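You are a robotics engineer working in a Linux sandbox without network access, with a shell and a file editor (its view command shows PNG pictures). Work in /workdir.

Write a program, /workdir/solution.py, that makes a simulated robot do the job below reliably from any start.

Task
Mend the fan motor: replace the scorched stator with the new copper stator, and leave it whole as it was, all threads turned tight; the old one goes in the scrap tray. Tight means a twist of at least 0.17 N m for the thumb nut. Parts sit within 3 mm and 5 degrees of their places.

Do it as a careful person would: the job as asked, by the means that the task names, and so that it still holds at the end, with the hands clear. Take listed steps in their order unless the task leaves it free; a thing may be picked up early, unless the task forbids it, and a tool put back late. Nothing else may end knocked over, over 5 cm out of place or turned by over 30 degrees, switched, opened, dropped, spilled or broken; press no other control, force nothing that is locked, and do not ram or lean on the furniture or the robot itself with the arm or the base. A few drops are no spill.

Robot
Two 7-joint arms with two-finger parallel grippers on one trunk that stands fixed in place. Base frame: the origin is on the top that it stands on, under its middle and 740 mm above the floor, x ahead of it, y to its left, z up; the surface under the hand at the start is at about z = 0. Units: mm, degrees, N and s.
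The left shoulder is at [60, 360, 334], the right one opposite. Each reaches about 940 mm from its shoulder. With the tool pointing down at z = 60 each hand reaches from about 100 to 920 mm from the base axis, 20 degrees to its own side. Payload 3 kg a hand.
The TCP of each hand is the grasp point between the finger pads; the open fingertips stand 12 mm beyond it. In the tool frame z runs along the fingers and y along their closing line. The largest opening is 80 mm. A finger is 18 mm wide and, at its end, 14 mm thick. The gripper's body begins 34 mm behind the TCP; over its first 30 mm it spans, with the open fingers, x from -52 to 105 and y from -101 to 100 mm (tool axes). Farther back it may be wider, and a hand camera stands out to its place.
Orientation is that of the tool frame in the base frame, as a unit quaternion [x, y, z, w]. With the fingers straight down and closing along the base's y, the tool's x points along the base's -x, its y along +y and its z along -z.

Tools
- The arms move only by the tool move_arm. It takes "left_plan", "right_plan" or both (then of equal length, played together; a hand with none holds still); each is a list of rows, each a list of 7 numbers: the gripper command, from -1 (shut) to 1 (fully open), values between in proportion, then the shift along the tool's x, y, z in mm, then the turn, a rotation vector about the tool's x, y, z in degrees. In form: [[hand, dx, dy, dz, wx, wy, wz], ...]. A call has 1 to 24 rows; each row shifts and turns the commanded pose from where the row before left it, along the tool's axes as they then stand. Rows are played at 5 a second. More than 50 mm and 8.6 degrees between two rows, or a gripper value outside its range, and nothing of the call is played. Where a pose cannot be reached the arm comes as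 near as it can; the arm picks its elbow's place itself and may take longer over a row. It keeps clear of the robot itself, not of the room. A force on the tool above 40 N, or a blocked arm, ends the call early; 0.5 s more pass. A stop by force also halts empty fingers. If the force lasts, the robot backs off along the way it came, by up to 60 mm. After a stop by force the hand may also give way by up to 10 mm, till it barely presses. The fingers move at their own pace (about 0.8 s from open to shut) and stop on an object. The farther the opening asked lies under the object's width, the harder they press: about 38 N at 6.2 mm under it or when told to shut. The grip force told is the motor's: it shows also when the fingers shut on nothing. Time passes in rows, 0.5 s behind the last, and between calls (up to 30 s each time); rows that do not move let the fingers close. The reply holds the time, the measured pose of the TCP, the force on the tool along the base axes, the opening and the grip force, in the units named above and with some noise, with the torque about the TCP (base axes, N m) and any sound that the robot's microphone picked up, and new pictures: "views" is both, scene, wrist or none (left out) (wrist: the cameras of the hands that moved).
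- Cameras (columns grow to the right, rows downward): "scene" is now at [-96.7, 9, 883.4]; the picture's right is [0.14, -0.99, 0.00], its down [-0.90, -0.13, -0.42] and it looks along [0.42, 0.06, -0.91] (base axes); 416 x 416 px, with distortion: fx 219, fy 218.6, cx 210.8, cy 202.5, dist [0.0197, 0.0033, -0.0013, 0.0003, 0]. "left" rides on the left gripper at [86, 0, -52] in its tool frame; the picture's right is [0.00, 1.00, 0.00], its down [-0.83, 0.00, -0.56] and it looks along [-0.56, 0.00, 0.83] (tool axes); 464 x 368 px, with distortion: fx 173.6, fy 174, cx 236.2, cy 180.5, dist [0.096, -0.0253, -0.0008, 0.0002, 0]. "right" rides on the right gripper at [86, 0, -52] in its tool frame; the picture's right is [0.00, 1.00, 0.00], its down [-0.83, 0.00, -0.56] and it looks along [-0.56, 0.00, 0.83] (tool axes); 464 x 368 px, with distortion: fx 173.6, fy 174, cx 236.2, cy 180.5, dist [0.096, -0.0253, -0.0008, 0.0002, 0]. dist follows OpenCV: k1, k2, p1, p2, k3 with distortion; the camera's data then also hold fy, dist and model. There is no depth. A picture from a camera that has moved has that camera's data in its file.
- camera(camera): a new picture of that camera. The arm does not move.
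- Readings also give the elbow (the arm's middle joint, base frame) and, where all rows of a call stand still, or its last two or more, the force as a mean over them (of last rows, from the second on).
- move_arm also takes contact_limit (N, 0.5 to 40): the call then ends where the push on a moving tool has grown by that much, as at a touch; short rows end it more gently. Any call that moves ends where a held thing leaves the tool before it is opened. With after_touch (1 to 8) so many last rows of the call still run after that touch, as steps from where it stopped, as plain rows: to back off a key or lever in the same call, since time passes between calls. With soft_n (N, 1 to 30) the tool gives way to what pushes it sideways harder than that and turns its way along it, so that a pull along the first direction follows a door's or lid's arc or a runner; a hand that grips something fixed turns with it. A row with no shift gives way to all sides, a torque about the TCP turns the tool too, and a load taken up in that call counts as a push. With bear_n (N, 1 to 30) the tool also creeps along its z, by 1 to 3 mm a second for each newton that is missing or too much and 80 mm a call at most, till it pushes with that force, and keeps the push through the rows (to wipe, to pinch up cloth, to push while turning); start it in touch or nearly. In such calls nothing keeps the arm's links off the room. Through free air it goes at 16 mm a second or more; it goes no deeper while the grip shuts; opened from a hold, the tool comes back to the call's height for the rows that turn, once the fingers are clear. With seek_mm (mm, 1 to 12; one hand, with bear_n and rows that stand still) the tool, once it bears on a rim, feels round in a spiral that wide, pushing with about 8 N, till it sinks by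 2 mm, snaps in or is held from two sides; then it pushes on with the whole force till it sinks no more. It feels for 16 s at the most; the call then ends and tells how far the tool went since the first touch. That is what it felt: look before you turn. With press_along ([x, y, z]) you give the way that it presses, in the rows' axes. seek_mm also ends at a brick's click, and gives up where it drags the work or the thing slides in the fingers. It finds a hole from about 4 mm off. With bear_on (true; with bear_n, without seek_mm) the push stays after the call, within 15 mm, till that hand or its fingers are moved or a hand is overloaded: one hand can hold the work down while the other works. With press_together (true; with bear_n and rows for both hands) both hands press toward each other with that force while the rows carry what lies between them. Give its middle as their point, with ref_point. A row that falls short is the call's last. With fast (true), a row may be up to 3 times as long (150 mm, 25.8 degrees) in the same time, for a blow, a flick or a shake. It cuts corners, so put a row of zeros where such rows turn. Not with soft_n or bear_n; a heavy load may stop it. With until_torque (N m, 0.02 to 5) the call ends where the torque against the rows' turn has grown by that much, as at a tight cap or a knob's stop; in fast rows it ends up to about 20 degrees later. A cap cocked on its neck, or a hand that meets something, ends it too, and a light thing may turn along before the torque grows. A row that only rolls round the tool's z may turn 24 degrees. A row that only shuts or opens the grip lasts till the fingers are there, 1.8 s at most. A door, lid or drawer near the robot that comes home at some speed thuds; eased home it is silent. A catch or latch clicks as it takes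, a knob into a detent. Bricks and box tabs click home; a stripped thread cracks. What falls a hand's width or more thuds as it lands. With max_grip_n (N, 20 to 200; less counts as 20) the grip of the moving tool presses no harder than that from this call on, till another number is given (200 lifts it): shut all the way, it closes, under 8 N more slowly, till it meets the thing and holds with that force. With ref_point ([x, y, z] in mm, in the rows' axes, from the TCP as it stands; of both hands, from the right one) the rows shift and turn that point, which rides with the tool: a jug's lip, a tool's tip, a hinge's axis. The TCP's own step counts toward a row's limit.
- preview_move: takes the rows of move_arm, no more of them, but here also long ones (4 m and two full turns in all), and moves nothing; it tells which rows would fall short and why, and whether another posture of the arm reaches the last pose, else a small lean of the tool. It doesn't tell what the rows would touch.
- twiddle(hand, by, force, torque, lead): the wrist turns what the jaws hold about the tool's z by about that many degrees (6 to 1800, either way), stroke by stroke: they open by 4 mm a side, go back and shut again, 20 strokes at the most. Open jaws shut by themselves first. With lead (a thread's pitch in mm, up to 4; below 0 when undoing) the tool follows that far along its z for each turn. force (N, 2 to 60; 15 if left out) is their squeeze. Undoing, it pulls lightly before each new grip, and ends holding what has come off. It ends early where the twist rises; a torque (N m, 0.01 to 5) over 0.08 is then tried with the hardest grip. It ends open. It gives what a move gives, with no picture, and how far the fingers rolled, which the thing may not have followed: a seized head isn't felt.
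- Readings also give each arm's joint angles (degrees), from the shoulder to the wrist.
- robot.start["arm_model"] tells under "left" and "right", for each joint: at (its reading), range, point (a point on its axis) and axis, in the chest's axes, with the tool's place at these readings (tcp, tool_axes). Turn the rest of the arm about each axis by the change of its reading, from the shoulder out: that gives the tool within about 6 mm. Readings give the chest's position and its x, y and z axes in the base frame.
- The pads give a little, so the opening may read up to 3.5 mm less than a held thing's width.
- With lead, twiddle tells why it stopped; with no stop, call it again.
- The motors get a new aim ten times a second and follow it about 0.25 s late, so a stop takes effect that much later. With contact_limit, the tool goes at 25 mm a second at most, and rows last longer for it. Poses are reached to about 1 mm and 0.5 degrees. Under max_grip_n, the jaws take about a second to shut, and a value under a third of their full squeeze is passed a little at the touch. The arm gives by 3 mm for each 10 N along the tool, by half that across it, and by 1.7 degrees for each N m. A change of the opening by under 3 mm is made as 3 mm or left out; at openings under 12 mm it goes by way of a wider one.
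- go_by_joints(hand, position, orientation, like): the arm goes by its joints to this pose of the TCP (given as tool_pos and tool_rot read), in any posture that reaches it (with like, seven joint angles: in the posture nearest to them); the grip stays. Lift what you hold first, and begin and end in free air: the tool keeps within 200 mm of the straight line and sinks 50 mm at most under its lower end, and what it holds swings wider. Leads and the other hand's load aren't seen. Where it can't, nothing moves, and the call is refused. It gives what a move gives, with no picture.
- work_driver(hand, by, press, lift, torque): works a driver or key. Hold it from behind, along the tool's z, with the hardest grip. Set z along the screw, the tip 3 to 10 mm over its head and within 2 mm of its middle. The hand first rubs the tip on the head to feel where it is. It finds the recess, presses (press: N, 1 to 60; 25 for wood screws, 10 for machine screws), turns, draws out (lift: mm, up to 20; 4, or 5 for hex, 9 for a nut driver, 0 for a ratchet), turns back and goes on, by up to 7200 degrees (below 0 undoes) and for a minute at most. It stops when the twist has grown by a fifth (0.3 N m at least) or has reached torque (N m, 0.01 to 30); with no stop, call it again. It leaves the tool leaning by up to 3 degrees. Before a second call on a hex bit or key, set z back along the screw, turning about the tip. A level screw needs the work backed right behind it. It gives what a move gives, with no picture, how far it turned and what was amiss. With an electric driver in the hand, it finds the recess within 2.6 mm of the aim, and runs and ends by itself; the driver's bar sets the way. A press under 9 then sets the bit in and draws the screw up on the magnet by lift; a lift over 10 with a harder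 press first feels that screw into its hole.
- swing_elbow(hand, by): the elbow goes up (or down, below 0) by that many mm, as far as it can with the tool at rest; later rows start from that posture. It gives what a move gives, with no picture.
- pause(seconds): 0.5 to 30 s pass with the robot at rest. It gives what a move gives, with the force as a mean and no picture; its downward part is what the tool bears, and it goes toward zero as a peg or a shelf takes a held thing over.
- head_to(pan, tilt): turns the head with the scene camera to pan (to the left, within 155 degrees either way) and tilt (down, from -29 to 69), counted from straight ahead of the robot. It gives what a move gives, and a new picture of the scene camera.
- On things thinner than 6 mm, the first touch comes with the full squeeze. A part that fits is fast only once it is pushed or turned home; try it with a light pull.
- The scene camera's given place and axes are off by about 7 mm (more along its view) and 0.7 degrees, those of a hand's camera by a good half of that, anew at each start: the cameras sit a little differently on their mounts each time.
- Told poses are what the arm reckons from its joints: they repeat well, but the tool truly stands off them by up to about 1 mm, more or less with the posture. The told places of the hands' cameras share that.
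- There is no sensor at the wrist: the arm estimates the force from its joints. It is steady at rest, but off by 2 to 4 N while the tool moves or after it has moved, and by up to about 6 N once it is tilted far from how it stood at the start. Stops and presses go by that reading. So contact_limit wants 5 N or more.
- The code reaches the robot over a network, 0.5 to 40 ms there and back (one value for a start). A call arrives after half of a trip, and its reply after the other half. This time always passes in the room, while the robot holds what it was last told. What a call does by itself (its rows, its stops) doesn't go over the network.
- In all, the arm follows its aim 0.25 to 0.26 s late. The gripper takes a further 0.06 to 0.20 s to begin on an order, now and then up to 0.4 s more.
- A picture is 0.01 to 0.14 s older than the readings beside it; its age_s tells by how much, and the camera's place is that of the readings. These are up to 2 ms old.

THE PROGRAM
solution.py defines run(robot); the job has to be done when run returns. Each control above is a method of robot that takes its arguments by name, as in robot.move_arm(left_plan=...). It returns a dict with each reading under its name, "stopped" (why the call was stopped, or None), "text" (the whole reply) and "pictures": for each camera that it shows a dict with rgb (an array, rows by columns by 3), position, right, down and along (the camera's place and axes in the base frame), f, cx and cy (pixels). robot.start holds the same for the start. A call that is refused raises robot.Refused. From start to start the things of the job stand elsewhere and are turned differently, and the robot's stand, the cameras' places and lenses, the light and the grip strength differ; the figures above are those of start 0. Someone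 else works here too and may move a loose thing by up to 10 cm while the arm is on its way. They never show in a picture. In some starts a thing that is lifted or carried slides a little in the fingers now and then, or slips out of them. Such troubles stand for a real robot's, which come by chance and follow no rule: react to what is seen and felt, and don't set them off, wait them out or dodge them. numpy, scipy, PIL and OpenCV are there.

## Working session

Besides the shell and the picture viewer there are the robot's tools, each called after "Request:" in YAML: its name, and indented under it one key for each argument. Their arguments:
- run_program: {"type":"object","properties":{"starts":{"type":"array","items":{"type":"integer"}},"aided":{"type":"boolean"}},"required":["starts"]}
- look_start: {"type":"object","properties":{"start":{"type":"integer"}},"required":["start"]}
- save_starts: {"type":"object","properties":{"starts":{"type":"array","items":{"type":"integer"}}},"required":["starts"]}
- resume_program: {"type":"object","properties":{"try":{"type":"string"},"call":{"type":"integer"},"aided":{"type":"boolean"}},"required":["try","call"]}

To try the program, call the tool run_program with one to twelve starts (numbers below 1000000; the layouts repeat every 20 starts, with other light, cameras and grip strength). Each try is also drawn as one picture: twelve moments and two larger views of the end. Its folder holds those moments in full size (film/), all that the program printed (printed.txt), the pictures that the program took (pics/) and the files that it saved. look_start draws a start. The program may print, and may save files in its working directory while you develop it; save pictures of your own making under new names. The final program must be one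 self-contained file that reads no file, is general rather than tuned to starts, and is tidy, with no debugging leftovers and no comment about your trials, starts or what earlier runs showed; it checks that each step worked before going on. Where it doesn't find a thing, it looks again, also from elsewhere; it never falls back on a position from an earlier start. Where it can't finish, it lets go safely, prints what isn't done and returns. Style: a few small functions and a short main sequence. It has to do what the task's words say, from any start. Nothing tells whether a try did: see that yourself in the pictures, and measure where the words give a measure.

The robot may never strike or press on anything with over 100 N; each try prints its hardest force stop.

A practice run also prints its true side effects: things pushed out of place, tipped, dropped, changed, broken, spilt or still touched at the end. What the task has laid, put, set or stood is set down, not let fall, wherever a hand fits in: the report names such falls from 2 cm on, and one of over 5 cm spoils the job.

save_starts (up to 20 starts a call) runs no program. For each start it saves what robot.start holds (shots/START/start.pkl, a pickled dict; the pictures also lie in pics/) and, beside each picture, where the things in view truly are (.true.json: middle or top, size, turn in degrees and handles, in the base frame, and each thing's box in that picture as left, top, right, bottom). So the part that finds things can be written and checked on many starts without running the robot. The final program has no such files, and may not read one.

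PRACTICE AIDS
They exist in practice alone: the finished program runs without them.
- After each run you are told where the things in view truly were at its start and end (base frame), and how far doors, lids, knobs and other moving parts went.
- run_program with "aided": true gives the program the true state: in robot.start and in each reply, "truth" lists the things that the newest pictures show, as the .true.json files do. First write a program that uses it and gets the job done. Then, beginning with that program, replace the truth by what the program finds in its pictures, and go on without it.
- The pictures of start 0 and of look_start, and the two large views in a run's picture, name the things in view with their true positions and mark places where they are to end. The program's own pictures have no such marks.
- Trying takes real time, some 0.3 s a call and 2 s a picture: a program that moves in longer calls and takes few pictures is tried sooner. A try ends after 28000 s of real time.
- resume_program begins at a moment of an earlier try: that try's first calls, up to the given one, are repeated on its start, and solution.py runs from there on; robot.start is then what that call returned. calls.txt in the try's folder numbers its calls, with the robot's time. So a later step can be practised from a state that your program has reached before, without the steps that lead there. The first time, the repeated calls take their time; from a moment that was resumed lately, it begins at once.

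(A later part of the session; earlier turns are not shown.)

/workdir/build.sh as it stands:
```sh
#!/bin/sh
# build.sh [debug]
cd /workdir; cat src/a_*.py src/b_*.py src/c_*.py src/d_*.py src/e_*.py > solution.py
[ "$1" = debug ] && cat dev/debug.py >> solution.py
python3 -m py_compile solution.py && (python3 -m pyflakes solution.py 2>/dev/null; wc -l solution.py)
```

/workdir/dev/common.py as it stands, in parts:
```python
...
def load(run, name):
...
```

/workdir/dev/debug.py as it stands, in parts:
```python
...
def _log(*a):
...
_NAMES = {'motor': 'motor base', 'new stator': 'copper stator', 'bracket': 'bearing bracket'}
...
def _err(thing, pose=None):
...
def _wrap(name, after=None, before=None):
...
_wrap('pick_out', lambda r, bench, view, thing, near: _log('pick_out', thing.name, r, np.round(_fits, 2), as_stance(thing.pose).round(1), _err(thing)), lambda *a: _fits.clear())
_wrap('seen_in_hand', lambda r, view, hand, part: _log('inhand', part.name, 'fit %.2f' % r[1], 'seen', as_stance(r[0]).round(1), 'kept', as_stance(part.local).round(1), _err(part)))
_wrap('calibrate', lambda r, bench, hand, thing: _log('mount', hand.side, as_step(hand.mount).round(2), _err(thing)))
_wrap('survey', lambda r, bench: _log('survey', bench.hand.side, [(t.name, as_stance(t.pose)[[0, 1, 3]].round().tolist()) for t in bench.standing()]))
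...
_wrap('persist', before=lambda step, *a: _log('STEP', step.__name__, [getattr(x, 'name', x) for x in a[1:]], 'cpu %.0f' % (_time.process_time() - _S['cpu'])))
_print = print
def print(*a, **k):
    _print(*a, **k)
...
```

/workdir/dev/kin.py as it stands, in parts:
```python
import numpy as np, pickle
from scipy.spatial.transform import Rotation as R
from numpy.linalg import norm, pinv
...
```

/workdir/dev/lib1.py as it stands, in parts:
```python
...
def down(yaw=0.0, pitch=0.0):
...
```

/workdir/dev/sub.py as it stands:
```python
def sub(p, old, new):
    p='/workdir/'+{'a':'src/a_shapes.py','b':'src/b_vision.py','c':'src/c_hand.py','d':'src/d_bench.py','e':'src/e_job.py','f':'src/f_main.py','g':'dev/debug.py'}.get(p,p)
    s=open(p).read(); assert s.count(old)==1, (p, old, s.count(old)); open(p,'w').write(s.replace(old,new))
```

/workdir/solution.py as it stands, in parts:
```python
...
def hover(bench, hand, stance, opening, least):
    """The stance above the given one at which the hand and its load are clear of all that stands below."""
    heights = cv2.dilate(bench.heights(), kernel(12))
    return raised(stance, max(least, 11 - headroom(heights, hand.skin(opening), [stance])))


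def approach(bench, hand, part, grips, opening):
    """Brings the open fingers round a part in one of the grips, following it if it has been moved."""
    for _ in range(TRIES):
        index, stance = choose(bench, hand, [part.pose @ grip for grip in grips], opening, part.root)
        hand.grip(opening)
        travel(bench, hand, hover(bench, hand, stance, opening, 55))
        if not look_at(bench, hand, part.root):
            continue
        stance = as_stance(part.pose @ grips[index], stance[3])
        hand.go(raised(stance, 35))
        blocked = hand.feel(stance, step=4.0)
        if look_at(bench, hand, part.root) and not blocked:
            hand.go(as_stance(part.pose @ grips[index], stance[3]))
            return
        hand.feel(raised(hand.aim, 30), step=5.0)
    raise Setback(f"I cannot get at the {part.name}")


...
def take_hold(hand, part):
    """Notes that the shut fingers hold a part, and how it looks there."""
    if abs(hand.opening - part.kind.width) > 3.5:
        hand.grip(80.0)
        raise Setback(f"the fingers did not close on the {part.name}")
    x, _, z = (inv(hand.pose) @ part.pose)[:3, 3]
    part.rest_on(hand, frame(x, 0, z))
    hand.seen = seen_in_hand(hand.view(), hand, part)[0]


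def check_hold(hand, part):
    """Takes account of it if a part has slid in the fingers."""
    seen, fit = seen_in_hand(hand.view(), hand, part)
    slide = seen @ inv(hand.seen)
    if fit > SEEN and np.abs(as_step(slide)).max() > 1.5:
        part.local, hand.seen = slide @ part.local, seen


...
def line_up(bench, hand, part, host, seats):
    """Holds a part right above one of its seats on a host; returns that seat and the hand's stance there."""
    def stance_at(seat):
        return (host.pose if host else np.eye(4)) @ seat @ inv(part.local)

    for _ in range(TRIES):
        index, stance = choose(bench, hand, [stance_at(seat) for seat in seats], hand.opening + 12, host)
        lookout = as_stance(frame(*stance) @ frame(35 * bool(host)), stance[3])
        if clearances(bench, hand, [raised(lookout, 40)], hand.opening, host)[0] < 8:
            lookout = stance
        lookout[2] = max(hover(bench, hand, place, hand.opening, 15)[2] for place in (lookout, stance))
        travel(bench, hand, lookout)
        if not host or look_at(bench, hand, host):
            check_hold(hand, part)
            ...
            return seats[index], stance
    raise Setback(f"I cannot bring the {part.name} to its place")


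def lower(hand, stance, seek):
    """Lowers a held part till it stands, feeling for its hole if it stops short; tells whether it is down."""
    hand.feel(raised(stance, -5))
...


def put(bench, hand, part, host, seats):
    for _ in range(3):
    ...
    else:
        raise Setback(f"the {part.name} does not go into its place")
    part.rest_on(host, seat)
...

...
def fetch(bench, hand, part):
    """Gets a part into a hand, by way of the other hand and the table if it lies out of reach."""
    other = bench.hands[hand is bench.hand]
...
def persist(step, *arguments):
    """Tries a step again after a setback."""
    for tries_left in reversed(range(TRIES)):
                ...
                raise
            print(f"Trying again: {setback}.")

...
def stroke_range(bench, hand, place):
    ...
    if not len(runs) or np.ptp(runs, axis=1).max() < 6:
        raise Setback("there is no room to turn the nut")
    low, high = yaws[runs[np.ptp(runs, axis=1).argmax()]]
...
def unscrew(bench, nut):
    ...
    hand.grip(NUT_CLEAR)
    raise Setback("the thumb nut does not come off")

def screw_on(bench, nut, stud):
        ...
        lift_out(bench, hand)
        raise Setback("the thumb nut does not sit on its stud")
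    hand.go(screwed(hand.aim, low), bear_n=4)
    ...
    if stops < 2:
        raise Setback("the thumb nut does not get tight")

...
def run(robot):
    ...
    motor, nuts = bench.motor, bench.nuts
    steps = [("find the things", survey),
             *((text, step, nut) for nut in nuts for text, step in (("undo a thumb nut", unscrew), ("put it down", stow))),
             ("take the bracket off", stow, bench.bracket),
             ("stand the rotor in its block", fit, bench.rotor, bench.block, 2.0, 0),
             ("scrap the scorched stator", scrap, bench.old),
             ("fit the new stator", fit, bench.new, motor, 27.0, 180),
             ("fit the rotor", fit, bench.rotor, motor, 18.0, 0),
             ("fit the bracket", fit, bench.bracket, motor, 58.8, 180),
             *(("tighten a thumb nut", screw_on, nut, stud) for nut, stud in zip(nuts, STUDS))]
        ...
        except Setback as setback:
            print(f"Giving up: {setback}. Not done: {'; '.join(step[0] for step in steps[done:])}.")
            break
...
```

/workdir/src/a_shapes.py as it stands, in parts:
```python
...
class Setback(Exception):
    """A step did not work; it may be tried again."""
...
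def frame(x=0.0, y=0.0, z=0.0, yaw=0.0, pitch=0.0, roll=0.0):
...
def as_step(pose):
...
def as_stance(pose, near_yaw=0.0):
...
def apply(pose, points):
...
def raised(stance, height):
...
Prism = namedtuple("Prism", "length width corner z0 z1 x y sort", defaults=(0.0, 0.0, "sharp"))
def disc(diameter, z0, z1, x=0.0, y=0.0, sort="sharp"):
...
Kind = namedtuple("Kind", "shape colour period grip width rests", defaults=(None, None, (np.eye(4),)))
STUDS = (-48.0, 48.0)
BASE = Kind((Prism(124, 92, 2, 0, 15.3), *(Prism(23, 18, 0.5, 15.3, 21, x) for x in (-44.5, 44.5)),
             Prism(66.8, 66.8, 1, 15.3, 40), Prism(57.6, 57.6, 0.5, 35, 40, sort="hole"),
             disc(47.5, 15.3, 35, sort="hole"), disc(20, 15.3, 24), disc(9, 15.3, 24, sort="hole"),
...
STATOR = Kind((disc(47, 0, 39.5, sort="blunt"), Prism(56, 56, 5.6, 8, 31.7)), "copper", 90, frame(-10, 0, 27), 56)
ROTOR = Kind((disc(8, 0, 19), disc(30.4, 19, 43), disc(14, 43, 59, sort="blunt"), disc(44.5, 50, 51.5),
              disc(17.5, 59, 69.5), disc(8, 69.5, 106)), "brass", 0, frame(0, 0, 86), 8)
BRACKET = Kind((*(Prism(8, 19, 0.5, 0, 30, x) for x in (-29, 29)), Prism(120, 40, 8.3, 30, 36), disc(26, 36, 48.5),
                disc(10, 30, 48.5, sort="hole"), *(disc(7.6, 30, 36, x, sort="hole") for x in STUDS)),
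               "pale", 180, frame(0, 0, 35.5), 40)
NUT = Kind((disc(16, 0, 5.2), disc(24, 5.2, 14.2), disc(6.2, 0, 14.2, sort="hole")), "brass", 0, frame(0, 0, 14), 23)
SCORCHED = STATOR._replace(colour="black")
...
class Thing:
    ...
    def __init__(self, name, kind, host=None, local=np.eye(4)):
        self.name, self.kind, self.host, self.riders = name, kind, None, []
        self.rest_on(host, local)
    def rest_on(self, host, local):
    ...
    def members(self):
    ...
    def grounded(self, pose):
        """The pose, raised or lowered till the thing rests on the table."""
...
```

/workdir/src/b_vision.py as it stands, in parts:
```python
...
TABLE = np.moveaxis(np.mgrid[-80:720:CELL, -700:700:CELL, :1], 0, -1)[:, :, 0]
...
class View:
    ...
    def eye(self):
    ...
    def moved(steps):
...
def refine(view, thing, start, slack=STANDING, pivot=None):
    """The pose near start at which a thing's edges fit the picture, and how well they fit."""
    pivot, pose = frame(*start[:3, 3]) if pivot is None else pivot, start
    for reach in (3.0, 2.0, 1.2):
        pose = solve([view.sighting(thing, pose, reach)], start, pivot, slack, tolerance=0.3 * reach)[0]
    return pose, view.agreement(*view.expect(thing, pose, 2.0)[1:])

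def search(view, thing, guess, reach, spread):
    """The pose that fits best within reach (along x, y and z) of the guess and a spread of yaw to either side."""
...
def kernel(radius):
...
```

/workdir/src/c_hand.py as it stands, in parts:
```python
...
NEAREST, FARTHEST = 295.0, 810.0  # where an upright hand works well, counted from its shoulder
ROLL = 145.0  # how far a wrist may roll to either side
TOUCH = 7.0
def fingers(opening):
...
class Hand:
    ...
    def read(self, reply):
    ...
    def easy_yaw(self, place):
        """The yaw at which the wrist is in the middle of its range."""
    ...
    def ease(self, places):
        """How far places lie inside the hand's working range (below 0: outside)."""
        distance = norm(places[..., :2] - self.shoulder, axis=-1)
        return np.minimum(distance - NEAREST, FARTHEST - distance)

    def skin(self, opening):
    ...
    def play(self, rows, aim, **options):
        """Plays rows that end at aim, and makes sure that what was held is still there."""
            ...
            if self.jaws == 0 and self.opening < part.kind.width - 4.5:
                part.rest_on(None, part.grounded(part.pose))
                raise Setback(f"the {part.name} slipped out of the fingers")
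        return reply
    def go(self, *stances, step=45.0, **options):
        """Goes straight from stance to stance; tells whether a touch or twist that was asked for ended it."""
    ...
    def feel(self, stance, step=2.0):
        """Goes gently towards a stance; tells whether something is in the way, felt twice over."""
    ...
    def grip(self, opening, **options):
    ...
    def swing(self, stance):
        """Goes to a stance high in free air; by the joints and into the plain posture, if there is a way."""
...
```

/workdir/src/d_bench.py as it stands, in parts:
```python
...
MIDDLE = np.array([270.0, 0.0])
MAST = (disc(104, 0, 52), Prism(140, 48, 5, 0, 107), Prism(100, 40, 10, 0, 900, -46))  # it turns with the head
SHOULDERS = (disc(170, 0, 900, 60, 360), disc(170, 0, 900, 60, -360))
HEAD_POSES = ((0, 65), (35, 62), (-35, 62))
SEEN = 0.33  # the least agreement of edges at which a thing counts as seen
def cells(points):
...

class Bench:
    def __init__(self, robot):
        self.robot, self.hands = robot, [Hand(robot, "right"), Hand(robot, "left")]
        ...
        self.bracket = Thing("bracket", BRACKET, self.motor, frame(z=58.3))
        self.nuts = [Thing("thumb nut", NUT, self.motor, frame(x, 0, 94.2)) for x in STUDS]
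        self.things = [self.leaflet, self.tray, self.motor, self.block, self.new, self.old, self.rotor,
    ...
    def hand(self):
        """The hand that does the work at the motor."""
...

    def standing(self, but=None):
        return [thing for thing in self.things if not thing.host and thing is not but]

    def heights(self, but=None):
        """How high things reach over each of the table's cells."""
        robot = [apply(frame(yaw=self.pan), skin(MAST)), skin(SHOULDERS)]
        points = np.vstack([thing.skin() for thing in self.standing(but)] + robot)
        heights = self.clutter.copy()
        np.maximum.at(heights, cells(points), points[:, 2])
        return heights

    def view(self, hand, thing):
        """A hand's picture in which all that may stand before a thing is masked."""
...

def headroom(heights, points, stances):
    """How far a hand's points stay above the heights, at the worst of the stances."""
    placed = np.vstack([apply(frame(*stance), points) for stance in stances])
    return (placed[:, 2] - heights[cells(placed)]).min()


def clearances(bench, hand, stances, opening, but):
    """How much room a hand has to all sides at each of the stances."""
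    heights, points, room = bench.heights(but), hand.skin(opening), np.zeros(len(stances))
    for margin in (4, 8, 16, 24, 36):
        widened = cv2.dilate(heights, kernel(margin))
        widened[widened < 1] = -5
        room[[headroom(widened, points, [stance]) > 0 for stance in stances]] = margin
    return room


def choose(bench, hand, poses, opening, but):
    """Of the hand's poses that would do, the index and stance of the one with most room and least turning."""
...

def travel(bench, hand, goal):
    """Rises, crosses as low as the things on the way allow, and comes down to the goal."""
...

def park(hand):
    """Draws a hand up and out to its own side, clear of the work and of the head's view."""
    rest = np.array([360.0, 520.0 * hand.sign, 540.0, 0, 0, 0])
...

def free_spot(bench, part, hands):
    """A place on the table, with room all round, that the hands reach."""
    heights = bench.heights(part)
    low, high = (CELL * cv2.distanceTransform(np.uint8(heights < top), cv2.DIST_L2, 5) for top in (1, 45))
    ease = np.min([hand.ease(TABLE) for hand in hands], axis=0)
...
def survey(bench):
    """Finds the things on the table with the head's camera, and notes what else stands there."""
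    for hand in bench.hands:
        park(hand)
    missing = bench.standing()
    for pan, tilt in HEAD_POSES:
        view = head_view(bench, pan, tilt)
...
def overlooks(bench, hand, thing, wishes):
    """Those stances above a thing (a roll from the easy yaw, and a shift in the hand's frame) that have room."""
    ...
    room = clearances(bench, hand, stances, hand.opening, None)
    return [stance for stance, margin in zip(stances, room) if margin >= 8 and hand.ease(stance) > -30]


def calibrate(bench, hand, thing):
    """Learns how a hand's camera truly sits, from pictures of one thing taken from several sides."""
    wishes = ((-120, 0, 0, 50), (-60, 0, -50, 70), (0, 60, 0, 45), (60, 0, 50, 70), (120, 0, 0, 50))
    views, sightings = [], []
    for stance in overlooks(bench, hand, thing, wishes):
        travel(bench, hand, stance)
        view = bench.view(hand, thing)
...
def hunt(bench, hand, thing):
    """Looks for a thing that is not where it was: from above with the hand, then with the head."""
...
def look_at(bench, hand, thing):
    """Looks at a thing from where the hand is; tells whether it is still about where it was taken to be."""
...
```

```bash
cd /workdir && grep -v '   \. ' runs/026_start19/log.txt | cut -c1-400; grep -o "\[.right hand.*" runs/026_start19/log.txt | cut -c1-200
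```

```text
   6.8 #4 [[-164.0, 164.0], [-99.0, 99.0], [-164.0, 164.0], [6.0, 174.0], [-164.0, 164.0], [-33.0, 179.0], [-209.0, 119.0]]
  15.5 #9 -45 161 160 [72.0, 14.0, 8.0, 130.0, -3.0, 36.0, -80.0]
  16.2 #10 -45 161 120 [74.0, 13.0, 9.0, 131.0, -4.0, 35.0, -75.0]
  17.0 #11 -45 161 90 [79.0, 13.0, 8.0, 132.0, -3.0, 35.0, -72.0]
  17.8 #12 -45 161 70 [80.0, 13.0, 9.0, 132.0, -4.0, 35.0, -70.0]
  18.8 #13 -45 161 47 [76.0, 13.0, 15.0, 132.0, -6.0, 35.0, -65.0]
  18.8 #15     rise ([160.0, 161.0], 'the other arm; short by 5.0 mm and 0.0 degrees; no clear posture reaches the last pose from here)') sink ([110.0, 161.0], "the robot's body; short by 9.0 mm and 0.0 degrees; no clear posture reaches the last pose from here; it does with the tool turned by [14.0, -5.0, 0.0] degrees about the base axes)")
  27.8 #19 -45 -19 160 [60.0, 15.0, 19.0, 130.0, -8.0, 36.0, 104.0]
  28.5 #20 -45 -19 120 [63.0, 14.0, 20.0, 131.0, -8.0, 35.0, 108.0]
  29.2 #21 -45 -19 90 [65.0, 14.0, 21.0, 132.0, -8.0, 35.0, 112.0]
  29.9 #22 -45 -19 70 [66.0, 14.0, 22.0, 132.0, -9.0, 36.0, 114.0]
  30.7 #23 -45 -19 47 [68.0, 14.0, 23.0, 132.0, -9.0, 36.0, 117.0]
  30.7 #25     rise ([170.0, -19.0], 'the other arm; short by 10.0 mm and 0.0 degrees; no clear posture reaches the last pose from here)') sink ([110.0, -19.0], "the robot's body; short by 10.0 mm and 0.0 degrees; no clear posture reaches the last pose from here; it does with the tool turned by [14.0, -5.0, 0.0] degrees about the base axes)")
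  41.8 #31 0 161 160 [72.0, 14.0, 7.0, 130.0, -3.0, 36.0, -80.0]
  42.5 #32 0 161 120 [75.0, 13.0, 8.0, 131.0, -4.0, 36.0, -75.0]
  43.2 #33 0 161 90 [77.0, 13.0, 10.0, 132.0, -4.0, 35.0, -71.0]
  43.9 #34 0 161 70 [78.0, 13.0, 11.0, 132.0, -4.0, 35.0, -69.0]
  45.0 #35 0 161 47 [75.0, 13.0, 16.0, 132.0, -6.0, 35.0, -65.0]
  45.0 #37     rise ([160.0, 161.0], 'the other arm; short by 5.0 mm and 0.0 degrees; no clear posture reaches the last pose from here)') sink ([120.0, 161.0], "the robot's body; short by 7.0 mm and 0.0 degrees; no clear posture reaches the last pose from here; it does with the tool turned by [14.0, -5.0, 0.0] degrees about the base axes)")
  53.8 #41 0 -19 160 [60.0, 15.0, 19.0, 130.0, -8.0, 36.0, 104.0]
  54.6 #42 0 -19 120 [62.0, 14.0, 21.0, 131.0, -8.0, 36.0, 109.0]
  55.3 #43 0 -19 90 [65.0, 14.0, 22.0, 132.0, -9.0, 36.0, 112.0]
  56.0 #44 0 -19 70 [66.0, 14.0, 22.0, 132.0, -10.0, 36.0, 115.0]
  56.8 #45 0 -19 47 [68.0, 14.0, 23.0, 132.0, -9.0, 36.0, 117.0]
  56.8 #47     rise ([170.0, -19.0], 'the other arm; short by 10.0 mm and 0.0 degrees; no clear posture reaches the last pose from here)') sink ([110.0, -19.0], "the robot's body; short by 7.0 mm and 0.0 degrees; no clear posture reaches the last pose from here; it does with the tool turned by [13.0, 7.0, 0.0] degrees about the base axes)")
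  59.5 #49 END cpu 0
```

```bash
cd /workdir && python3 - <<'E'
import json
d=json.load(open('/workdir/shots/5/pics/000_scene.true.json'))
for t in d['things']:
    if t['name'] in ('rotor','bearing bracket','thumb nut','motor base'): print(t)
E
for s in 1 6; do grep -h "slip\|left the\|leaves" runs/023_start$s/log.txt | cut -c1-330 | head -4; done; grep -h -B3 -A3 "left the" runs/021_start0/log.txt | cut -c1-260 | head -12
```

```text
{'name': 'motor base', 'centre': [150.0, 51.0, 52.0], 'size': [124.0, 92.0, 104.0], 'yaw': -80.0, 'tilt': 0, 'foot_top_z': [0.0, 104.0], 'box': [186, 232, 212, 251]}
{'name': 'bearing bracket', 'centre': [150.0, 51.0, 82.0], 'size': [120.0, 40.0, 49.0], 'yaw': -80.0, 'tilt': 0, 'foot_top_z': [58.0, 107.0], 'box': [184, 229, 210, 243]}
{'name': 'thumb nut', 'centre': [141.0, 98.0, 101.0], 'size': [24.0, 24.0, 14.0], 'yaw': -80.0, 'tilt': 0, 'foot_top_z': [94.0, 108.0], 'box': [184, 234, 189, 239]}
{'name': 'thumb nut', 'centre': [158.0, 3.0, 101.0], 'size': [24.0, 24.0, 14.0], 'yaw': -80.0, 'tilt': 0, 'foot_top_z': [94.0, 108.0], 'box': [204, 230, 209, 235]}
 284.2 #172    . r move 8  [323.9, -92.8, 131.9, 85.8, 0.2, -0.0] o 7.1 F [-0.4, 1.1, -0.9] Tz -0.11 q [27, -5, 19, 160, 3, 24, -43] ['stopped in row 6 (right hand): the held thing left the tool; the commanded pose is now the measured one']
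 284.2 #172 PRINT Trying again: the bracket slipped out of the fingers.
 282.4 #171    . r move 12  [223.5, 252.1, 112.9, -180.0, 0.1, 0.3] o 1.3 F [-1.4, 2.8, 1.9] Tz 0.18 q [64, 32, 11, 108, -9, 40, -98] ['heard: thud', 'stopped in row 10 (right hand): the held thing left the tool; the commanded pose is now the measured one']
 282.4 #171 PRINT Trying again: the bracket slipped out of the fingers.
 417.9 #264    . l move 9  [321.0, 128.0, 94.5, -58.9, 0.1, 0.5] o 7.3 F [0.2, -0.5, 0.3] Tz 0.04 q [53, 0, -12, 165, -2, 15, -15] ['stopped in row 6 (left hand): the held thing left the tool; the commanded pose is now the measured one']
 417.9 #264 PRINT Trying again: the scorched stator slipped out of the fingers.
 304.5 #179    . r move 1 {'max_grip_n': 200} [256.0, 143.1, 104.6, 49.9, 0.0, -0.1] o 7.7 F [-1.5, -1.8, 1.4] Tz -0.01 q [30, 25, 37, 128, -28, 34, 38] 
 305.2 #180    . r move 1 {'views': 'wrist'} [256.0, 143.2, 104.6, 49.9, 0.2, -0.2] o 7.7 F [-1.5, -1.9, 1.4] Tz -0.02 q [30, 25, 37, 128, -28, 34, 38] 
 305.2 #180 inhand rotor fit 0.41 seen [ -0.2   0.4 -83.4  -0.1  -2.1   0.1] kept [ -0.1   0.  -85.9  -0.1   0.    0. ] err [0.9 0.9 0.7] yaw 0.0 tilt 0
 306.9 #181    . r move 8  [256.5, 142.5, 146.2, 49.9, 0.0, -0.1] o 0.0 F [-0.3, -0.3, -3.0] Tz -0.18 q [26, 20, 41, 128, -21, 38, 34] ['stopped in row 6 (right hand): the held thing left the tool; the commanded pose is now the measured one']
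 306.9 #181 PRINT Trying again: the rotor slipped out of the fingers.
 308.0 #182    . r move 1  [256.4, 142.6, 146.5, 49.9, 0.0, -0.1] o 30.0 F [-0.5, -0.4, -3.0] Tz -0.19 q [26, 20, 41, 128, -21, 38, 34] 
 308.8 #183    . r move 1  [256.4, 142.6, 146.5, 49.9, 0.0, -0.1] o 30.0 F [-0.5, -0.4, -3.0] Tz -0.19 q [26, 20, 41, 128, -21, 38, 34] 
```

```bash
cd /workdir && cp -r src src_v023 && cat > dev/e1.py <<'E'
exec(open('/workdir/dev/sub.py').read())
sub('a', 'from scipy.spatial.transform', 'from scipy.ndimage import maximum_filter1d\nfrom scipy.spatial.transform')
sub('a', 'NUT = Kind((disc(16, 0, 5.2), disc(24, 5.2, 14.2), disc(6.2, 0, 14.2, sort="hole")), "brass", 0, frame(0, 0, 14), 23)',
    'NUT = Kind((disc(16, 0, 5.2), disc(23.6, 5.2, 14.2), disc(6.5, 0, 14.2, sort="hole")), "brass", 0, frame(0, 0, 16), 23)')
sub('a', 'self.name, self.kind, self.host, self.riders = name, kind, None, []', 'self.name, self.kind, self.host, self.riders, self.lost = name, kind, None, [], False')
sub('b', '''    pivot, pose = frame(*start[:3, 3]) if pivot is None else pivot, start
''', '''    pivot, pose = frame(*start[:3, 3]) if pivot is None else pivot, start
    if not thing.kind.period and abs(start[2, 2]) > 0.95:
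        slack = (*slack[:5], 0.01)
''')
sub('c', '''                part.rest_on(None, part.grounded(part.pose))
                raise''', '''                part.rest_on(None, part.pose)
                part.lost = True
                self.grip(part.kind.width + 16.0)
                raise''')
sub('c', '''        return np.minimum(distance - NEAREST, FARTHEST - distance)
''', '''        across = norm(places[..., :2] - self.shoulder * (1, -1), axis=-1)
        return np.min([distance - NEAREST, FARTHEST - distance, across - ACROSS], axis=0)

    def may_rise(self, stance):
        """Whether the hand is far enough from the other arm's shoulder to be level with it."""
        return norm(stance[:2] - self.shoulder * (1, -1)) > ACROSS + 90
''')
sub('c', '''ROLL = 145.0''', '''ACROSS = 200.0  # and how near it may come to the other shoulder
ROLL = 145.0''')
sub('d', '''MAST = (disc(104, 0, 52), Prism(140, 48, 5, 0, 107), Prism(100, 40, 10, 0, 900, -46))  # it turns with the head
SHOULDERS = (disc(170, 0, 900, 60, 360), disc(170, 0, 900, 60, -360))
''', '''MAST = (disc(116, 0, 55), Prism(152, 60, 8, 0, 110), Prism(112, 52, 15, 0, 900, -46))  # it turns with the head
SHOULDERS = (disc(196, 0, 900, 60, 360), disc(196, 0, 900, 60, -360))
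CRUISE = 150.0  # at this height an empty hand passes over all the parts
''')
sub('d', '''    def heights(self, but=None):
        """How high things reach over each of the table's cells."""
        robot = [apply(frame(yaw=self.pan), skin(MAST)), skin(SHOULDERS)]
        points = np.vstack([thing.skin() for thing in self.standing(but)] + robot)
        heights = self.clutter.copy()
        np.maximum.at(heights, cells(points), points[:, 2])
        return heights
''', '''    def heights(self, margin=0, but=None):
        """How high things, widened by a margin, and the robot's own body reach over each of the table's cells."""
        things = [apply(member.pose, skin(member.kind.shape)) for thing in self.standing() for member in thing.members()
                  if not (member.lost or but and member in but.members())]
        body = [apply(frame(yaw=self.pan), skin(MAST)), skin(SHOULDERS)]
        return np.maximum(cv2.dilate(np.maximum(relief(things), self.clutter), kernel(margin)),
                          cv2.dilate(relief(body), kernel(max(margin - 12, 0))))
''')
sub('d', '''class Bench:
''', '''def relief(clouds):
    points, heights = np.vstack(clouds), np.zeros(TABLE.shape[:2], np.float32)
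    np.maximum.at(heights, cells(points), points[:, 2])
    return heights


class Bench:
''')
sub('d', '''    heights, points, room = bench.heights(but), hand.skin(opening), np.zeros(len(stances))
    for margin in (4, 8, 16, 24, 36):
        widened = cv2.dilate(heights, kernel(margin))
        widened[widened < 1] = -5
        room[[headroom(widened, points, [stance]) > 0 for stance in stances]] = margin
    return room
''', '''    points, room = hand.skin(opening), np.zeros(len(stances))
    for margin in (4, 8, 16, 24, 36):
        heights = bench.heights(margin, but)
        heights[heights < 1] = -5
        room[[headroom(heights, points, stance) > 0 for stance in stances]] = margin
    return room
''')
sub('d', '''def headroom(heights, points, stances):
    """How far a hand's points stay above the heights, at the worst of the stances."""
    placed = np.vstack([apply(frame(*stance), points) for stance in stances])
''', '''def headroom(heights, points, stance):
    """How far a hand's points stay above the heights."""
    placed = apply(frame(*stance), points)
''')
s = open('/workdir/src/d_bench.py').read()
a, b = s.index('def travel('), s.index('def free_spot(')
s = s[:a] + '''def ready(hand):
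    return np.r_[MIDDLE, 400.0, hand.easy_yaw(MIDDLE), 0, 0]


def ways(start, goal):
    """Straight and bent ways between two stances, in short steps, that turn the hand evenly, late or early."""
    for bend in (0, 70, 140):
        for share in (0.5, 0, 1):
            corner = np.r_[(start[:3] + goal[:3]) / 2 + (bend, 0, 0), start[3:] + share * (goal - start)[3:]]
            legs = [np.linspace(a, b, 2 + int(max(norm((b - a)[:2]) / 14, np.abs(b - a)[3:].max() / 7)))
                    for a, b in ((start, corner), (corner, goal))]
            yield np.vstack([legs[0], legs[1][1:]])


def travel(bench, hand, goal):
    """Goes to a stance, keeping as low as the things on the way allow."""
    if hand.aim[2] > 450:
        hand.swing(ready(hand))
    heights, points = np.maximum(bench.heights(12), 12), hand.skin(hand.jaws or hand.opening)
    floor, options = max(min(hand.aim[2], goal[2]), 0 if hand.riders else CRUISE), []
    for way in ways(hand.aim, goal):
        way[:, 2] = maximum_filter1d([max(floor, at[2] + 10 - headroom(heights, points, at)) for at in way], 5)
        cramped = hand.ease(way).min() < min(hand.ease(way[[0, -1]]).min(), 0) - 5
        options.append((way[:, 2].max() + len(way) + 200 * cramped, way))
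    way = min(options, key=lambda option: option[0])[1]
    if way[:, 2].max() > 450:
        raise Setback(f"the {hand.side} hand has no free way to {goal[:2].round()}")
    hand.go(way[0], step=20.0)
    hand.go(*way[1:], goal, step=25.0)
    if hand.twist > (55 if hand.riders else 25) and hand.may_rise(goal):
        hand.go(np.r_[goal[:2], max(way[-1, 2], 210.0), goal[3:]], step=35.0)
        hand.swing(hand.aim)
        hand.go(goal, step=35.0)


def stand_back(hand):
    """Swings a raised hand out to its own side, clear of the work and of the head's view."""
    place = np.array([360.0, 520.0 * hand.sign, 540.0])
    hand.swing(np.r_[place, hand.easy_yaw(place), 0, 0])


def park(bench, hand):
    if hand.aim[2] < 450:
        travel(bench, hand, ready(hand))
        stand_back(hand)


''' + s[b:]
open('/workdir/src/d_bench.py', 'w').write(s)
sub('d', 'heights = bench.heights(part)\n', 'heights = bench.heights(but=part)\n')
sub('d', '''    for hand in bench.hands:
        park(hand)
    missing''', '''    for hand in bench.hands:
        hand.go(np.r_[hand.aim[:2], max(hand.aim[2], 400.0), hand.aim[3:]])
        stand_back(hand)
    missing''')
sub('d', '''    return [stance for stance, margin in zip(stances, room) if margin >= 8 and hand.ease(stance) > -30]
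''', '''    return [stance for stance, margin in zip(stances, room)
            if margin >= 8 and hand.ease(stance) > -30 and (stance[2] <= CRUISE + 10 or hand.may_rise(stance))]
''')
sub('d', '''def calibrate(bench, hand, thing):''', '''def calibrate(bench, hand):''')
sub('d', '''    views, sightings = [], []
    for stance in overlooks(bench, hand, thing, wishes):
''', '''    thing = max((bench.motor, bench.block, bench.tray), key=lambda t: min(len(overlooks(bench, hand, t, wishes)), 4))
    views, sightings = [], []
    for stance in overlooks(bench, hand, thing, wishes):
''')
sub('d', '    park(hand)\n    found', '    park(bench, hand)\n    found')
E
python3 dev/e1.py && grep -n "park(\|headroom(\|heights(\|calibrate(" src/*.py
```

```text
src/d_bench.py:46:    def heights(self, margin=0, but=None):
src/d_bench.py:65:def headroom(heights, points, stance):
src/d_bench.py:75:        heights = bench.heights(margin, but)
src/d_bench.py:77:        room[[headroom(heights, points, stance) > 0 for stance in stances]] = margin
src/d_bench.py:111:    heights, points = np.maximum(bench.heights(12), 12), hand.skin(hand.jaws or hand.opening)
src/d_bench.py:114:        way[:, 2] = maximum_filter1d([max(floor, at[2] + 10 - headroom(heights, points, at)) for at in way], 5)
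src/d_bench.py:134:def park(bench, hand):
src/d_bench.py:142:    heights = bench.heights(but=part)
src/d_bench.py:211:def calibrate(bench, hand):
src/d_bench.py:242:    park(bench, hand)
src/e_job.py:15:    heights = cv2.dilate(bench.heights(), kernel(12))
src/e_job.py:16:    return raised(stance, max(least, 11 - headroom(heights, hand.skin(opening), [stance])))
src/e_job.py:63:        calibrate(bench, hand, part.root)
src/e_job.py:129:        park(hand)
src/e_job.py:133:    park(other)
src/e_job.py:203:        calibrate(bench, hand, bench.motor)
src/e_job.py:271:        park(hand)
```

```bash
cd /workdir && cat > dev/e2.py <<'E'
exec(open('/workdir/dev/sub.py').read())
sub('d', '''def clearances(''', '''def least_height(heights, points, stance):
    """How high a hand must be, over the place of a stance, to clear all that it can pass over."""
    return stance[2] + 11 - headroom(heights * (heights < TALL), points, stance)


def clearances(''')
sub('d', '''CRUISE = 150.0''', '''TALL = 450.0  # a hand cannot pass over what is taller, and is parked when it is higher
CRUISE = 150.0''')
sub('d', '''        way[:, 2] = maximum_filter1d([max(floor, at[2] + 10 - headroom(heights, points, at)) for at in way], 5)
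        cramped = hand.ease(way).min() < min(hand.ease(way[[0, -1]]).min(), 0) - 5
        options.append((way[:, 2].max() + len(way) + 200 * cramped, way))
    way = min(options, key=lambda option: option[0])[1]
    if way[:, 2].max() > 450:
        raise Setback(f"the {hand.side} hand has no free way to {goal[:2].round()}")
''', '''        way[:, 2] = maximum_filter1d([max(floor, least_height(heights, points, stance)) for stance in way], 5)
        blocked = sum(headroom(heights, points, stance) < 0 for stance in way)
        cramped = hand.ease(way).min() < min(hand.ease(way[[0, -1]]).min(), 0) - 5
        options.append((way[:, 2].max() + len(way) + 200 * cramped + 300 * blocked, way))
    way = min(options, key=lambda option: option[0])[1]
''')
sub('d', 'if hand.aim[2] > 450:', 'if hand.aim[2] > TALL:')
sub('d', 'if hand.aim[2] < 450:', 'if hand.aim[2] < TALL:')
E
python3 dev/e2.py && cat > src/e_job.py <<'E'


# ------------------------------------------------------------------ taking and putting

HELD = (2, 0.5, 5, 0.5, 4, 0.5)  # how far a held part may slide in the fingers
SEATED = (0.4, 0.4, 5, 0.2, 0.2, 0.2)
TRIES = 8


def turns(period):
    return [frame(yaw=yaw) for yaw in range(0, 360, period or 15)]


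def hover(bench, hand, stance, opening, least):
    """The stance above the given one at which the hand and its load are clear of all that stands below."""
    return raised(stance, max(least, least_height(bench.heights(12), hand.skin(opening), stance) - stance[2]))


def approach(bench, hand, part, grips, opening, but):
    """Brings the open fingers round a part in one of the grips, following it if it has been moved."""
    for _ in range(TRIES):
        index, stance = choose(bench, hand, [part.pose @ grip for grip in grips], opening, but)
        hand.grip(opening)
        travel(bench, hand, hover(bench, hand, stance, opening, 50))
        if not look_at(bench, hand, part.root):
            continue
        stance = as_stance(part.pose @ grips[index], stance[3])
        hand.go(raised(stance, 35))
        blocked = hand.feel(stance, step=4.0)
        if look_at(bench, hand, part.root) and not blocked:
            hand.go(as_stance(part.pose @ grips[index], stance[3]))
            return
        hand.feel(raised(hand.aim, 30), step=5.0)
    raise Setback(f"I cannot get at the {part.name}")


def seen_in_hand(view, hand, part, slack=HELD):
    """A part's pose between the fingers, in the hand's frame, as a picture shows it, and how well that fits."""
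    pose, fit = refine(view, part, search(view, part, part.pose, (0, 0, 14), 0), slack, hand.pose)
    return inv(hand.pose) @ pose, fit


def shut_on(hand, part):
    """Shuts the fingers, and makes sure that they have met the part."""
    opening = hand.jaws
    hand.grip(0, max_grip_n=200)
    if abs(hand.opening - part.kind.width) > 3.5:
        hand.grip(opening)
        part.rest_on(None, part.pose)
        part.lost = True
        raise Setback(f"the fingers did not close on the {part.name}")


def take_hold(hand, part):
    """Notes that the shut fingers hold a part, and how it looks there."""
    x, _, z = (inv(hand.pose) @ part.pose)[:3, 3]
    part.rest_on(hand, frame(x, 0, z))
    hand.seen = seen_in_hand(hand.view(), hand, part)[0]


def check_hold(hand, part):
    """Takes account of it if a part has slid in the fingers."""
    seen, fit = seen_in_hand(hand.view(), hand, part)
    points = skin(part.kind.shape)
    if fit > SEEN and np.abs(apply(seen, points) - apply(hand.seen, points)).max() > 1.5:
        part.local, hand.seen = seen @ inv(hand.seen) @ part.local, seen


def take(bench, hand, part):
    if not hand.calibrated:
        calibrate(bench, hand)
    period = 180 if part.host is bench.motor and part.kind.period else part.kind.period
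    grips = [turn @ part.kind.grip for turn in turns(period)]
    approach(bench, hand, part, grips, min(part.kind.width + 22.0, 80.0), part.root)
    shut_on(hand, part)
    take_hold(hand, part)
    lift_out(bench, hand)


def lift_out(bench, hand):
    hand.go(hover(bench, hand, hand.aim, hand.opening, 10), step=8.0)


def line_up(bench, hand, part, host, seats):
    """Holds a part right above one of its seats on a host; returns that seat and the hand's stance there."""
    def stance_at(seat):
        return (host.pose if host else np.eye(4)) @ seat @ inv(part.local)

    for _ in range(TRIES):
        index, stance = choose(bench, hand, [stance_at(seat) for seat in seats], hand.opening + 12, host)
        lookout = as_stance(frame(*stance) @ frame(35 * bool(host)), stance[3])
        if clearances(bench, hand, [raised(lookout, 40)], hand.opening, host)[0] < 8:
            lookout = stance
        lookout[2] = max(hover(bench, hand, place, hand.opening, 15)[2] for place in (lookout, stance))
        travel(bench, hand, lookout)
        if not host or look_at(bench, hand, host):
            check_hold(hand, part)
            stance = as_stance(stance_at(seats[index]), stance[3])
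            hand.go(hover(bench, hand, stance, hand.opening, 15))
            return seats[index], stance
    raise Setback(f"I cannot bring the {part.name} to its place")


def lower(hand, stance, seek):
    """Lowers a held part till it stands, feeling for its hole if it stops short; tells whether it is down."""
    hand.feel(raised(stance, -5))
    if seek and hand.stance[2] > stance[2] + 1.8:
        hand.play([np.zeros(6)] * 4, hand.aim, bear_n=10, seek_mm=4)
        hand.feel(np.r_[hand.aim[:2], stance[2] - 5, hand.aim[3:]])
    return hand.stance[2] < stance[2] + (1.8 if seek else 8)


def put(bench, hand, part, host, seats):
    for _ in range(3):
        seat, stance = line_up(bench, hand, part, host, seats)
        if lower(hand, stance, host in (bench.motor, bench.block)):
            break
        lift_out(bench, hand)
    else:
        raise Setback(f"the {part.name} does not go into its place")
    part.rest_on(host, seat)
    hand.grip(min(part.kind.width + 12.0, 80.0))
    hand.go(hover(bench, hand, hand.aim, hand.opening, 45), step=15.0)
    look_at(bench, hand, part.root)


def set_aside(bench, hand, part, hands):
    place = free_spot(bench, part, hands)
    put(bench, hand, part, None, [place @ turn for turn in turns(0)])


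def recover(bench, part):
    """Finds a part that has slipped out of a hand."""
    hand = min(bench.hands, key=lambda hand: hand.aim[2])
    hand.go(np.r_[hand.aim[:2], max(hand.aim[2], CRUISE), hand.aim[3:]], step=15.0)
    last, part.lost = part.pose, False
    for host, seat in bench.seats(part):
        if norm((host.pose @ seat - last)[:2, 3]) < 6:
            return part.rest_on(host, seat)
    part.local = part.grounded(last)
    hunt(bench, hand, part)


def fetch(bench, hand, part):
    """Gets a part into a hand, by way of the other hand and the table if it lies out of reach."""
    other = bench.hands[hand is bench.hand]
    if part.host is hand:
        return
    if part.host is other or hand.ease(part.pose[:3, 3]) < min(0, other.ease(part.pose[:3, 3])):
        park(bench, hand)
        if part.host is not other:
            take(bench, other, part)
        set_aside(bench, other, part, bench.hands)
    park(bench, other)
    take(bench, hand, part)


def persist(step, bench, *arguments):
    """Tries a step again after a setback."""
    for tries_left in reversed(range(TRIES)):
        try:
            for part in bench.things:
                if part.lost:
                    recover(bench, part)
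            return step(bench, *arguments)
        except Setback as setback:
            if not tries_left:
                raise
            print(f"Trying again: {setback}.")


def stow(bench, part):
    fetch(bench, bench.hand, part)
    set_aside(bench, bench.hand, part, [bench.hand])


def fit(bench, part, host, height, period):
    fetch(bench, bench.hand, part)
    put(bench, bench.hand, part, host, [frame(z=height) @ turn for turn in turns(period)])


def scrap(bench, part):
    hand = bench.hands[int(bench.hand.ease(bench.tray.pose[:3, 3]) < 0)]
    fetch(bench, hand, part)
    put(bench, hand, part, bench.tray, [frame(z=4) @ turn for turn in turns(0)])


# ------------------------------------------------------------------ the thumb nuts

PITCH = 1.0
NUT_CLEAR = 34.0
TIGHT = 0.3  # N m; well above the twist asked for, as the reading is rough


def stroke_range(bench, hand, nut_pose):
    """The lowest and highest yaw of the longest free roll of a hand on a nut."""
    place = (nut_pose @ NUT.grip)[:3, 3]
    yaws = hand.easy_yaw(place) + np.arange(-ROLL + 5, ROLL - 4, 5)
    free = clearances(bench, hand, [np.r_[place, yaw, 0, 0] for yaw in yaws], NUT_CLEAR, bench.motor) >= 8
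    runs = np.flatnonzero(np.diff(np.r_[0, free, 0])).reshape(-1, 2) - (0, 1)
    if not len(runs) or np.ptp(runs, axis=1).max() < 6:
        raise Setback("there is no room to turn the nut")
    low, high = yaws[runs[np.ptp(runs, axis=1).argmax()]]
    spare = max(0, high - low - 235) / 2
    return low + spare, high - spare


def reach_nut(bench, nut, end):
    """Brings the open fingers round a nut on its stud, at one end of their stroke; returns both ends."""
    if not bench.hand.calibrated:
        calibrate(bench, bench.hand)
    ends = stroke_range(bench, bench.hand, nut.pose)
    grip = frame(yaw=ends[end] - as_stance(nut.pose)[3]) @ NUT.grip
    approach(bench, bench.hand, nut, [grip], NUT_CLEAR + 6, bench.motor)
    return ends


def turn_nut(hand, nut, yaw, **options):
    """Turns a gripped nut along its thread till the hand is at a yaw; tells whether a twist ended that."""
    before = hand.aim[3]
    stopped = hand.go(hand.aim + (0, 0, PITCH * (yaw - before) / 360, yaw - before, 0, 0), **options)
    height = np.clip(nut.local[2, 3] + PITCH * (hand.stance[3] - before) / 360, NUT_SEAT, NUT_FREE)
    nut.local = frame(*nut.local[:2, 3], height)
    return stopped


def grip_anew(hand, nut, yaw):
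    hand.grip(NUT_CLEAR)
    hand.go(np.r_[(nut.pose @ NUT.grip)[:3, 3], yaw, 0, 0])
    shut_on(hand, nut)


def strokes(low, high):
    """Enough strokes for the whole thread, with three turns to spare."""
    return range(int((NUT_FREE - NUT_SEAT + 3) / PITCH * 360 / (high - low)) + 1)


def unscrew(bench, nut):
    hand = bench.hand
    low, high = reach_nut(bench, nut, 0)
    for _ in strokes(low, high):
        grip_anew(hand, nut, low)
        turn_nut(hand, nut, high)
        if nut.local[2, 3] >= NUT_FREE and not hand.go(raised(hand.aim, 5), step=1.5, contact_limit=TOUCH):
            nut.rest_on(None, hand.pose @ inv(NUT.grip))
            take_hold(hand, nut)
            return lift_out(bench, hand)
    hand.grip(NUT_CLEAR)
    raise Setback("the thumb nut does not come off")


def take_off(bench, nut):
    if nut.host is bench.motor:
        unscrew(bench, nut)
    stow(bench, nut)


def start_thread(bench, nut, stud):
    hand, tip = bench.hand, frame(stud, 0, NUT_FREE)
    fetch(bench, hand, nut)
    low, high = stroke_range(bench, hand, bench.motor.pose @ tip)
    stance = line_up(bench, hand, nut, bench.motor, [tip @ frame(yaw=high - as_stance(bench.motor.pose)[3])])[1]
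    if not lower(hand, stance, False):
        lift_out(bench, hand)
        raise Setback("the thumb nut does not sit on its stud")
    nut.rest_on(bench.motor, tip)
    turn_nut(hand, nut, low, bear_n=4)
    hand.grip(NUT_CLEAR)
    hand.go(raised(hand.aim, 30), step=15.0)


def screw_on(bench, nut, stud):
    """Puts a nut on its stud and turns it till it twice resists, down on the bracket."""
    hand, stops = bench.hand, 0
    if nut.host is not bench.motor:
        start_thread(bench, nut, stud)
    low, high = reach_nut(bench, nut, 1)
    for _ in strokes(low, high):
        grip_anew(hand, nut, high)
        stops = stops + 1 if turn_nut(hand, nut, low, until_torque=TIGHT) else 0
        if stops == 2:
            break
    hand.grip(NUT_CLEAR)
    height = (inv(bench.motor.pose) @ hand.pose @ seen_in_hand(hand.view(), hand, nut, SEATED)[0])[2, 3]
    hand.go(raised(hand.aim, 40), step=15.0)
    if height > NUT_SEAT + 3:
        unscrew(bench, nut)
        raise Setback("the thumb nut has not run down its thread")
    if stops < 2:
        raise Setback("the thumb nut does not get tight")


# ------------------------------------------------------------------ the job

def stand_down(bench, hand):
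    """Sets down what a hand still holds, and parks it."""
    try:
        for part in list(hand.riders):
            set_aside(bench, hand, part, [hand])
        park(bench, hand)
    except Setback as setback:
        print(f"The {hand.side} hand stays where it is: {setback}.")


def run(robot):
    bench = Bench(robot)
    motor, nuts = bench.motor, bench.nuts
    steps = [("find the things", survey),
             *(("take a thumb nut off", take_off, nut) for nut in nuts),
             ("take the bracket off", stow, bench.bracket),
             ("stand the rotor in its block", fit, bench.rotor, bench.block, 2.0, 0),
             ("scrap the scorched stator", scrap, bench.old),
             ("fit the new stator", fit, bench.new, motor, 27.0, 180),
             ("fit the rotor", fit, bench.rotor, motor, 18.0, 0),
             ("fit the bracket", fit, bench.bracket, motor, 58.8, 180),
             *(("screw a thumb nut on tight", screw_on, nut, stud) for nut, stud in zip(nuts, STUDS))]
    for done, (text, step, *arguments) in enumerate(steps):
        try:
            persist(step, bench, *arguments)
        except Setback as setback:
            print(f"Giving up: {setback}. Not done: {'; '.join(step[0] for step in steps[done:])}.")
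            break
    for hand in sorted(bench.hands, key=lambda hand: hand.aim[2]):
        stand_down(bench, hand)
E
cat > dev/e3.py <<'E'
exec(open('/workdir/dev/sub.py').read())
sub('a', 'STUDS = (-48.0, 48.0)\n', 'STUDS = (-48.0, 48.0)\nNUT_SEAT, NUT_FREE = 94.2, 100.8  # the height of a thumb nut when it is tight, and when it leaves the thread\n')
sub('d', 'frame(x, 0, 94.2)) for x in STUDS]', 'frame(x, 0, NUT_SEAT)) for x in STUDS]')
sub('d', '''    def standing(self''', '''    def seats(self, part):
        """The hosts, and the places on them, into which a part fits."""
        return {ROTOR.shape: [(self.motor, frame(z=18)), (self.block, frame(z=2))],
                STATOR.shape: [(self.motor, frame(z=27))], BRACKET.shape: [(self.motor, frame(z=58.5))],
                NUT.shape: [(self.motor, frame(x, 0, NUT_FREE)) for x in STUDS]}[part.kind.shape]

    def standing(self''')
sub('g', "lambda r, view, hand, part: _log('inhand'", "lambda r, view, hand, part, *a: _log('inhand'")
sub('g', "lambda r, bench, hand, thing: _log('mount', hand.side, as_step(hand.mount).round(2), _err(thing)))", "lambda r, bench, hand: _log('mount', hand.side, as_step(hand.mount).round(2)))")
sub('g', "_print = print\n", '''def _lost(bench, part):
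    _log('LOST', part.name, 'at', as_stance(part.pose).round().tolist(), 'motor', as_stance(bench.motor.pose)[[0, 1, 3]].round().tolist())
    hand = min(bench.hands, key=lambda hand: hand.aim[2])
    for cam in (hand.side, 'scene'):
        rep = bench.robot.camera(camera=cam)
        ts = [t for t in rep.get('truth', []) if t['name'] == _NAMES.get(part.name, part.name) and 'centre' in t]
        if ts:
            t = min(ts, key=lambda t: norm(part.pose[:3, 3] - t['centre']))
            _log('LIES', t['centre'], 'in motor frame', apply(inv(bench.motor.pose), np.array(t['centre'])).round(), 'yaw', t['yaw'], 'tilt', t['tilt'], t['foot_top_z']); break
_wrap('recover', before=_lost, after=lambda r, bench, part: _log('FOUND', part.name, getattr(part.host, 'name', None), as_stance(part.pose).round(1).tolist(), _err(part)))
_print = print
''')
E
python3 dev/e3.py && ./build.sh debug && cat > dev/sum.sh <<'E'
#!/bin/sh
# sum.sh RUN : the setbacks of each start
for d in /workdir/runs/$1_start*; do echo "== $(basename $d): $(grep -c ' STEP ' $d/log.txt) steps; $(tail -1 $d/log.txt | cut -c1-60)"; grep -v '   \. ' $d/log.txt | grep 'PRINT\|LOST\|LIES\|FOUND\|Error\|lower False' | sed -e 's/  */ /g' -e 's/, / /g' -e 's/PRINT Trying again: /! /' -e 's/\.0\b//g' -e 's/Not done.*//' | cut -c1-${W:-150} | head -${N:-14}; done
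E
chmod +x dev/sum.sh
```

```text
1196 solution.py
```

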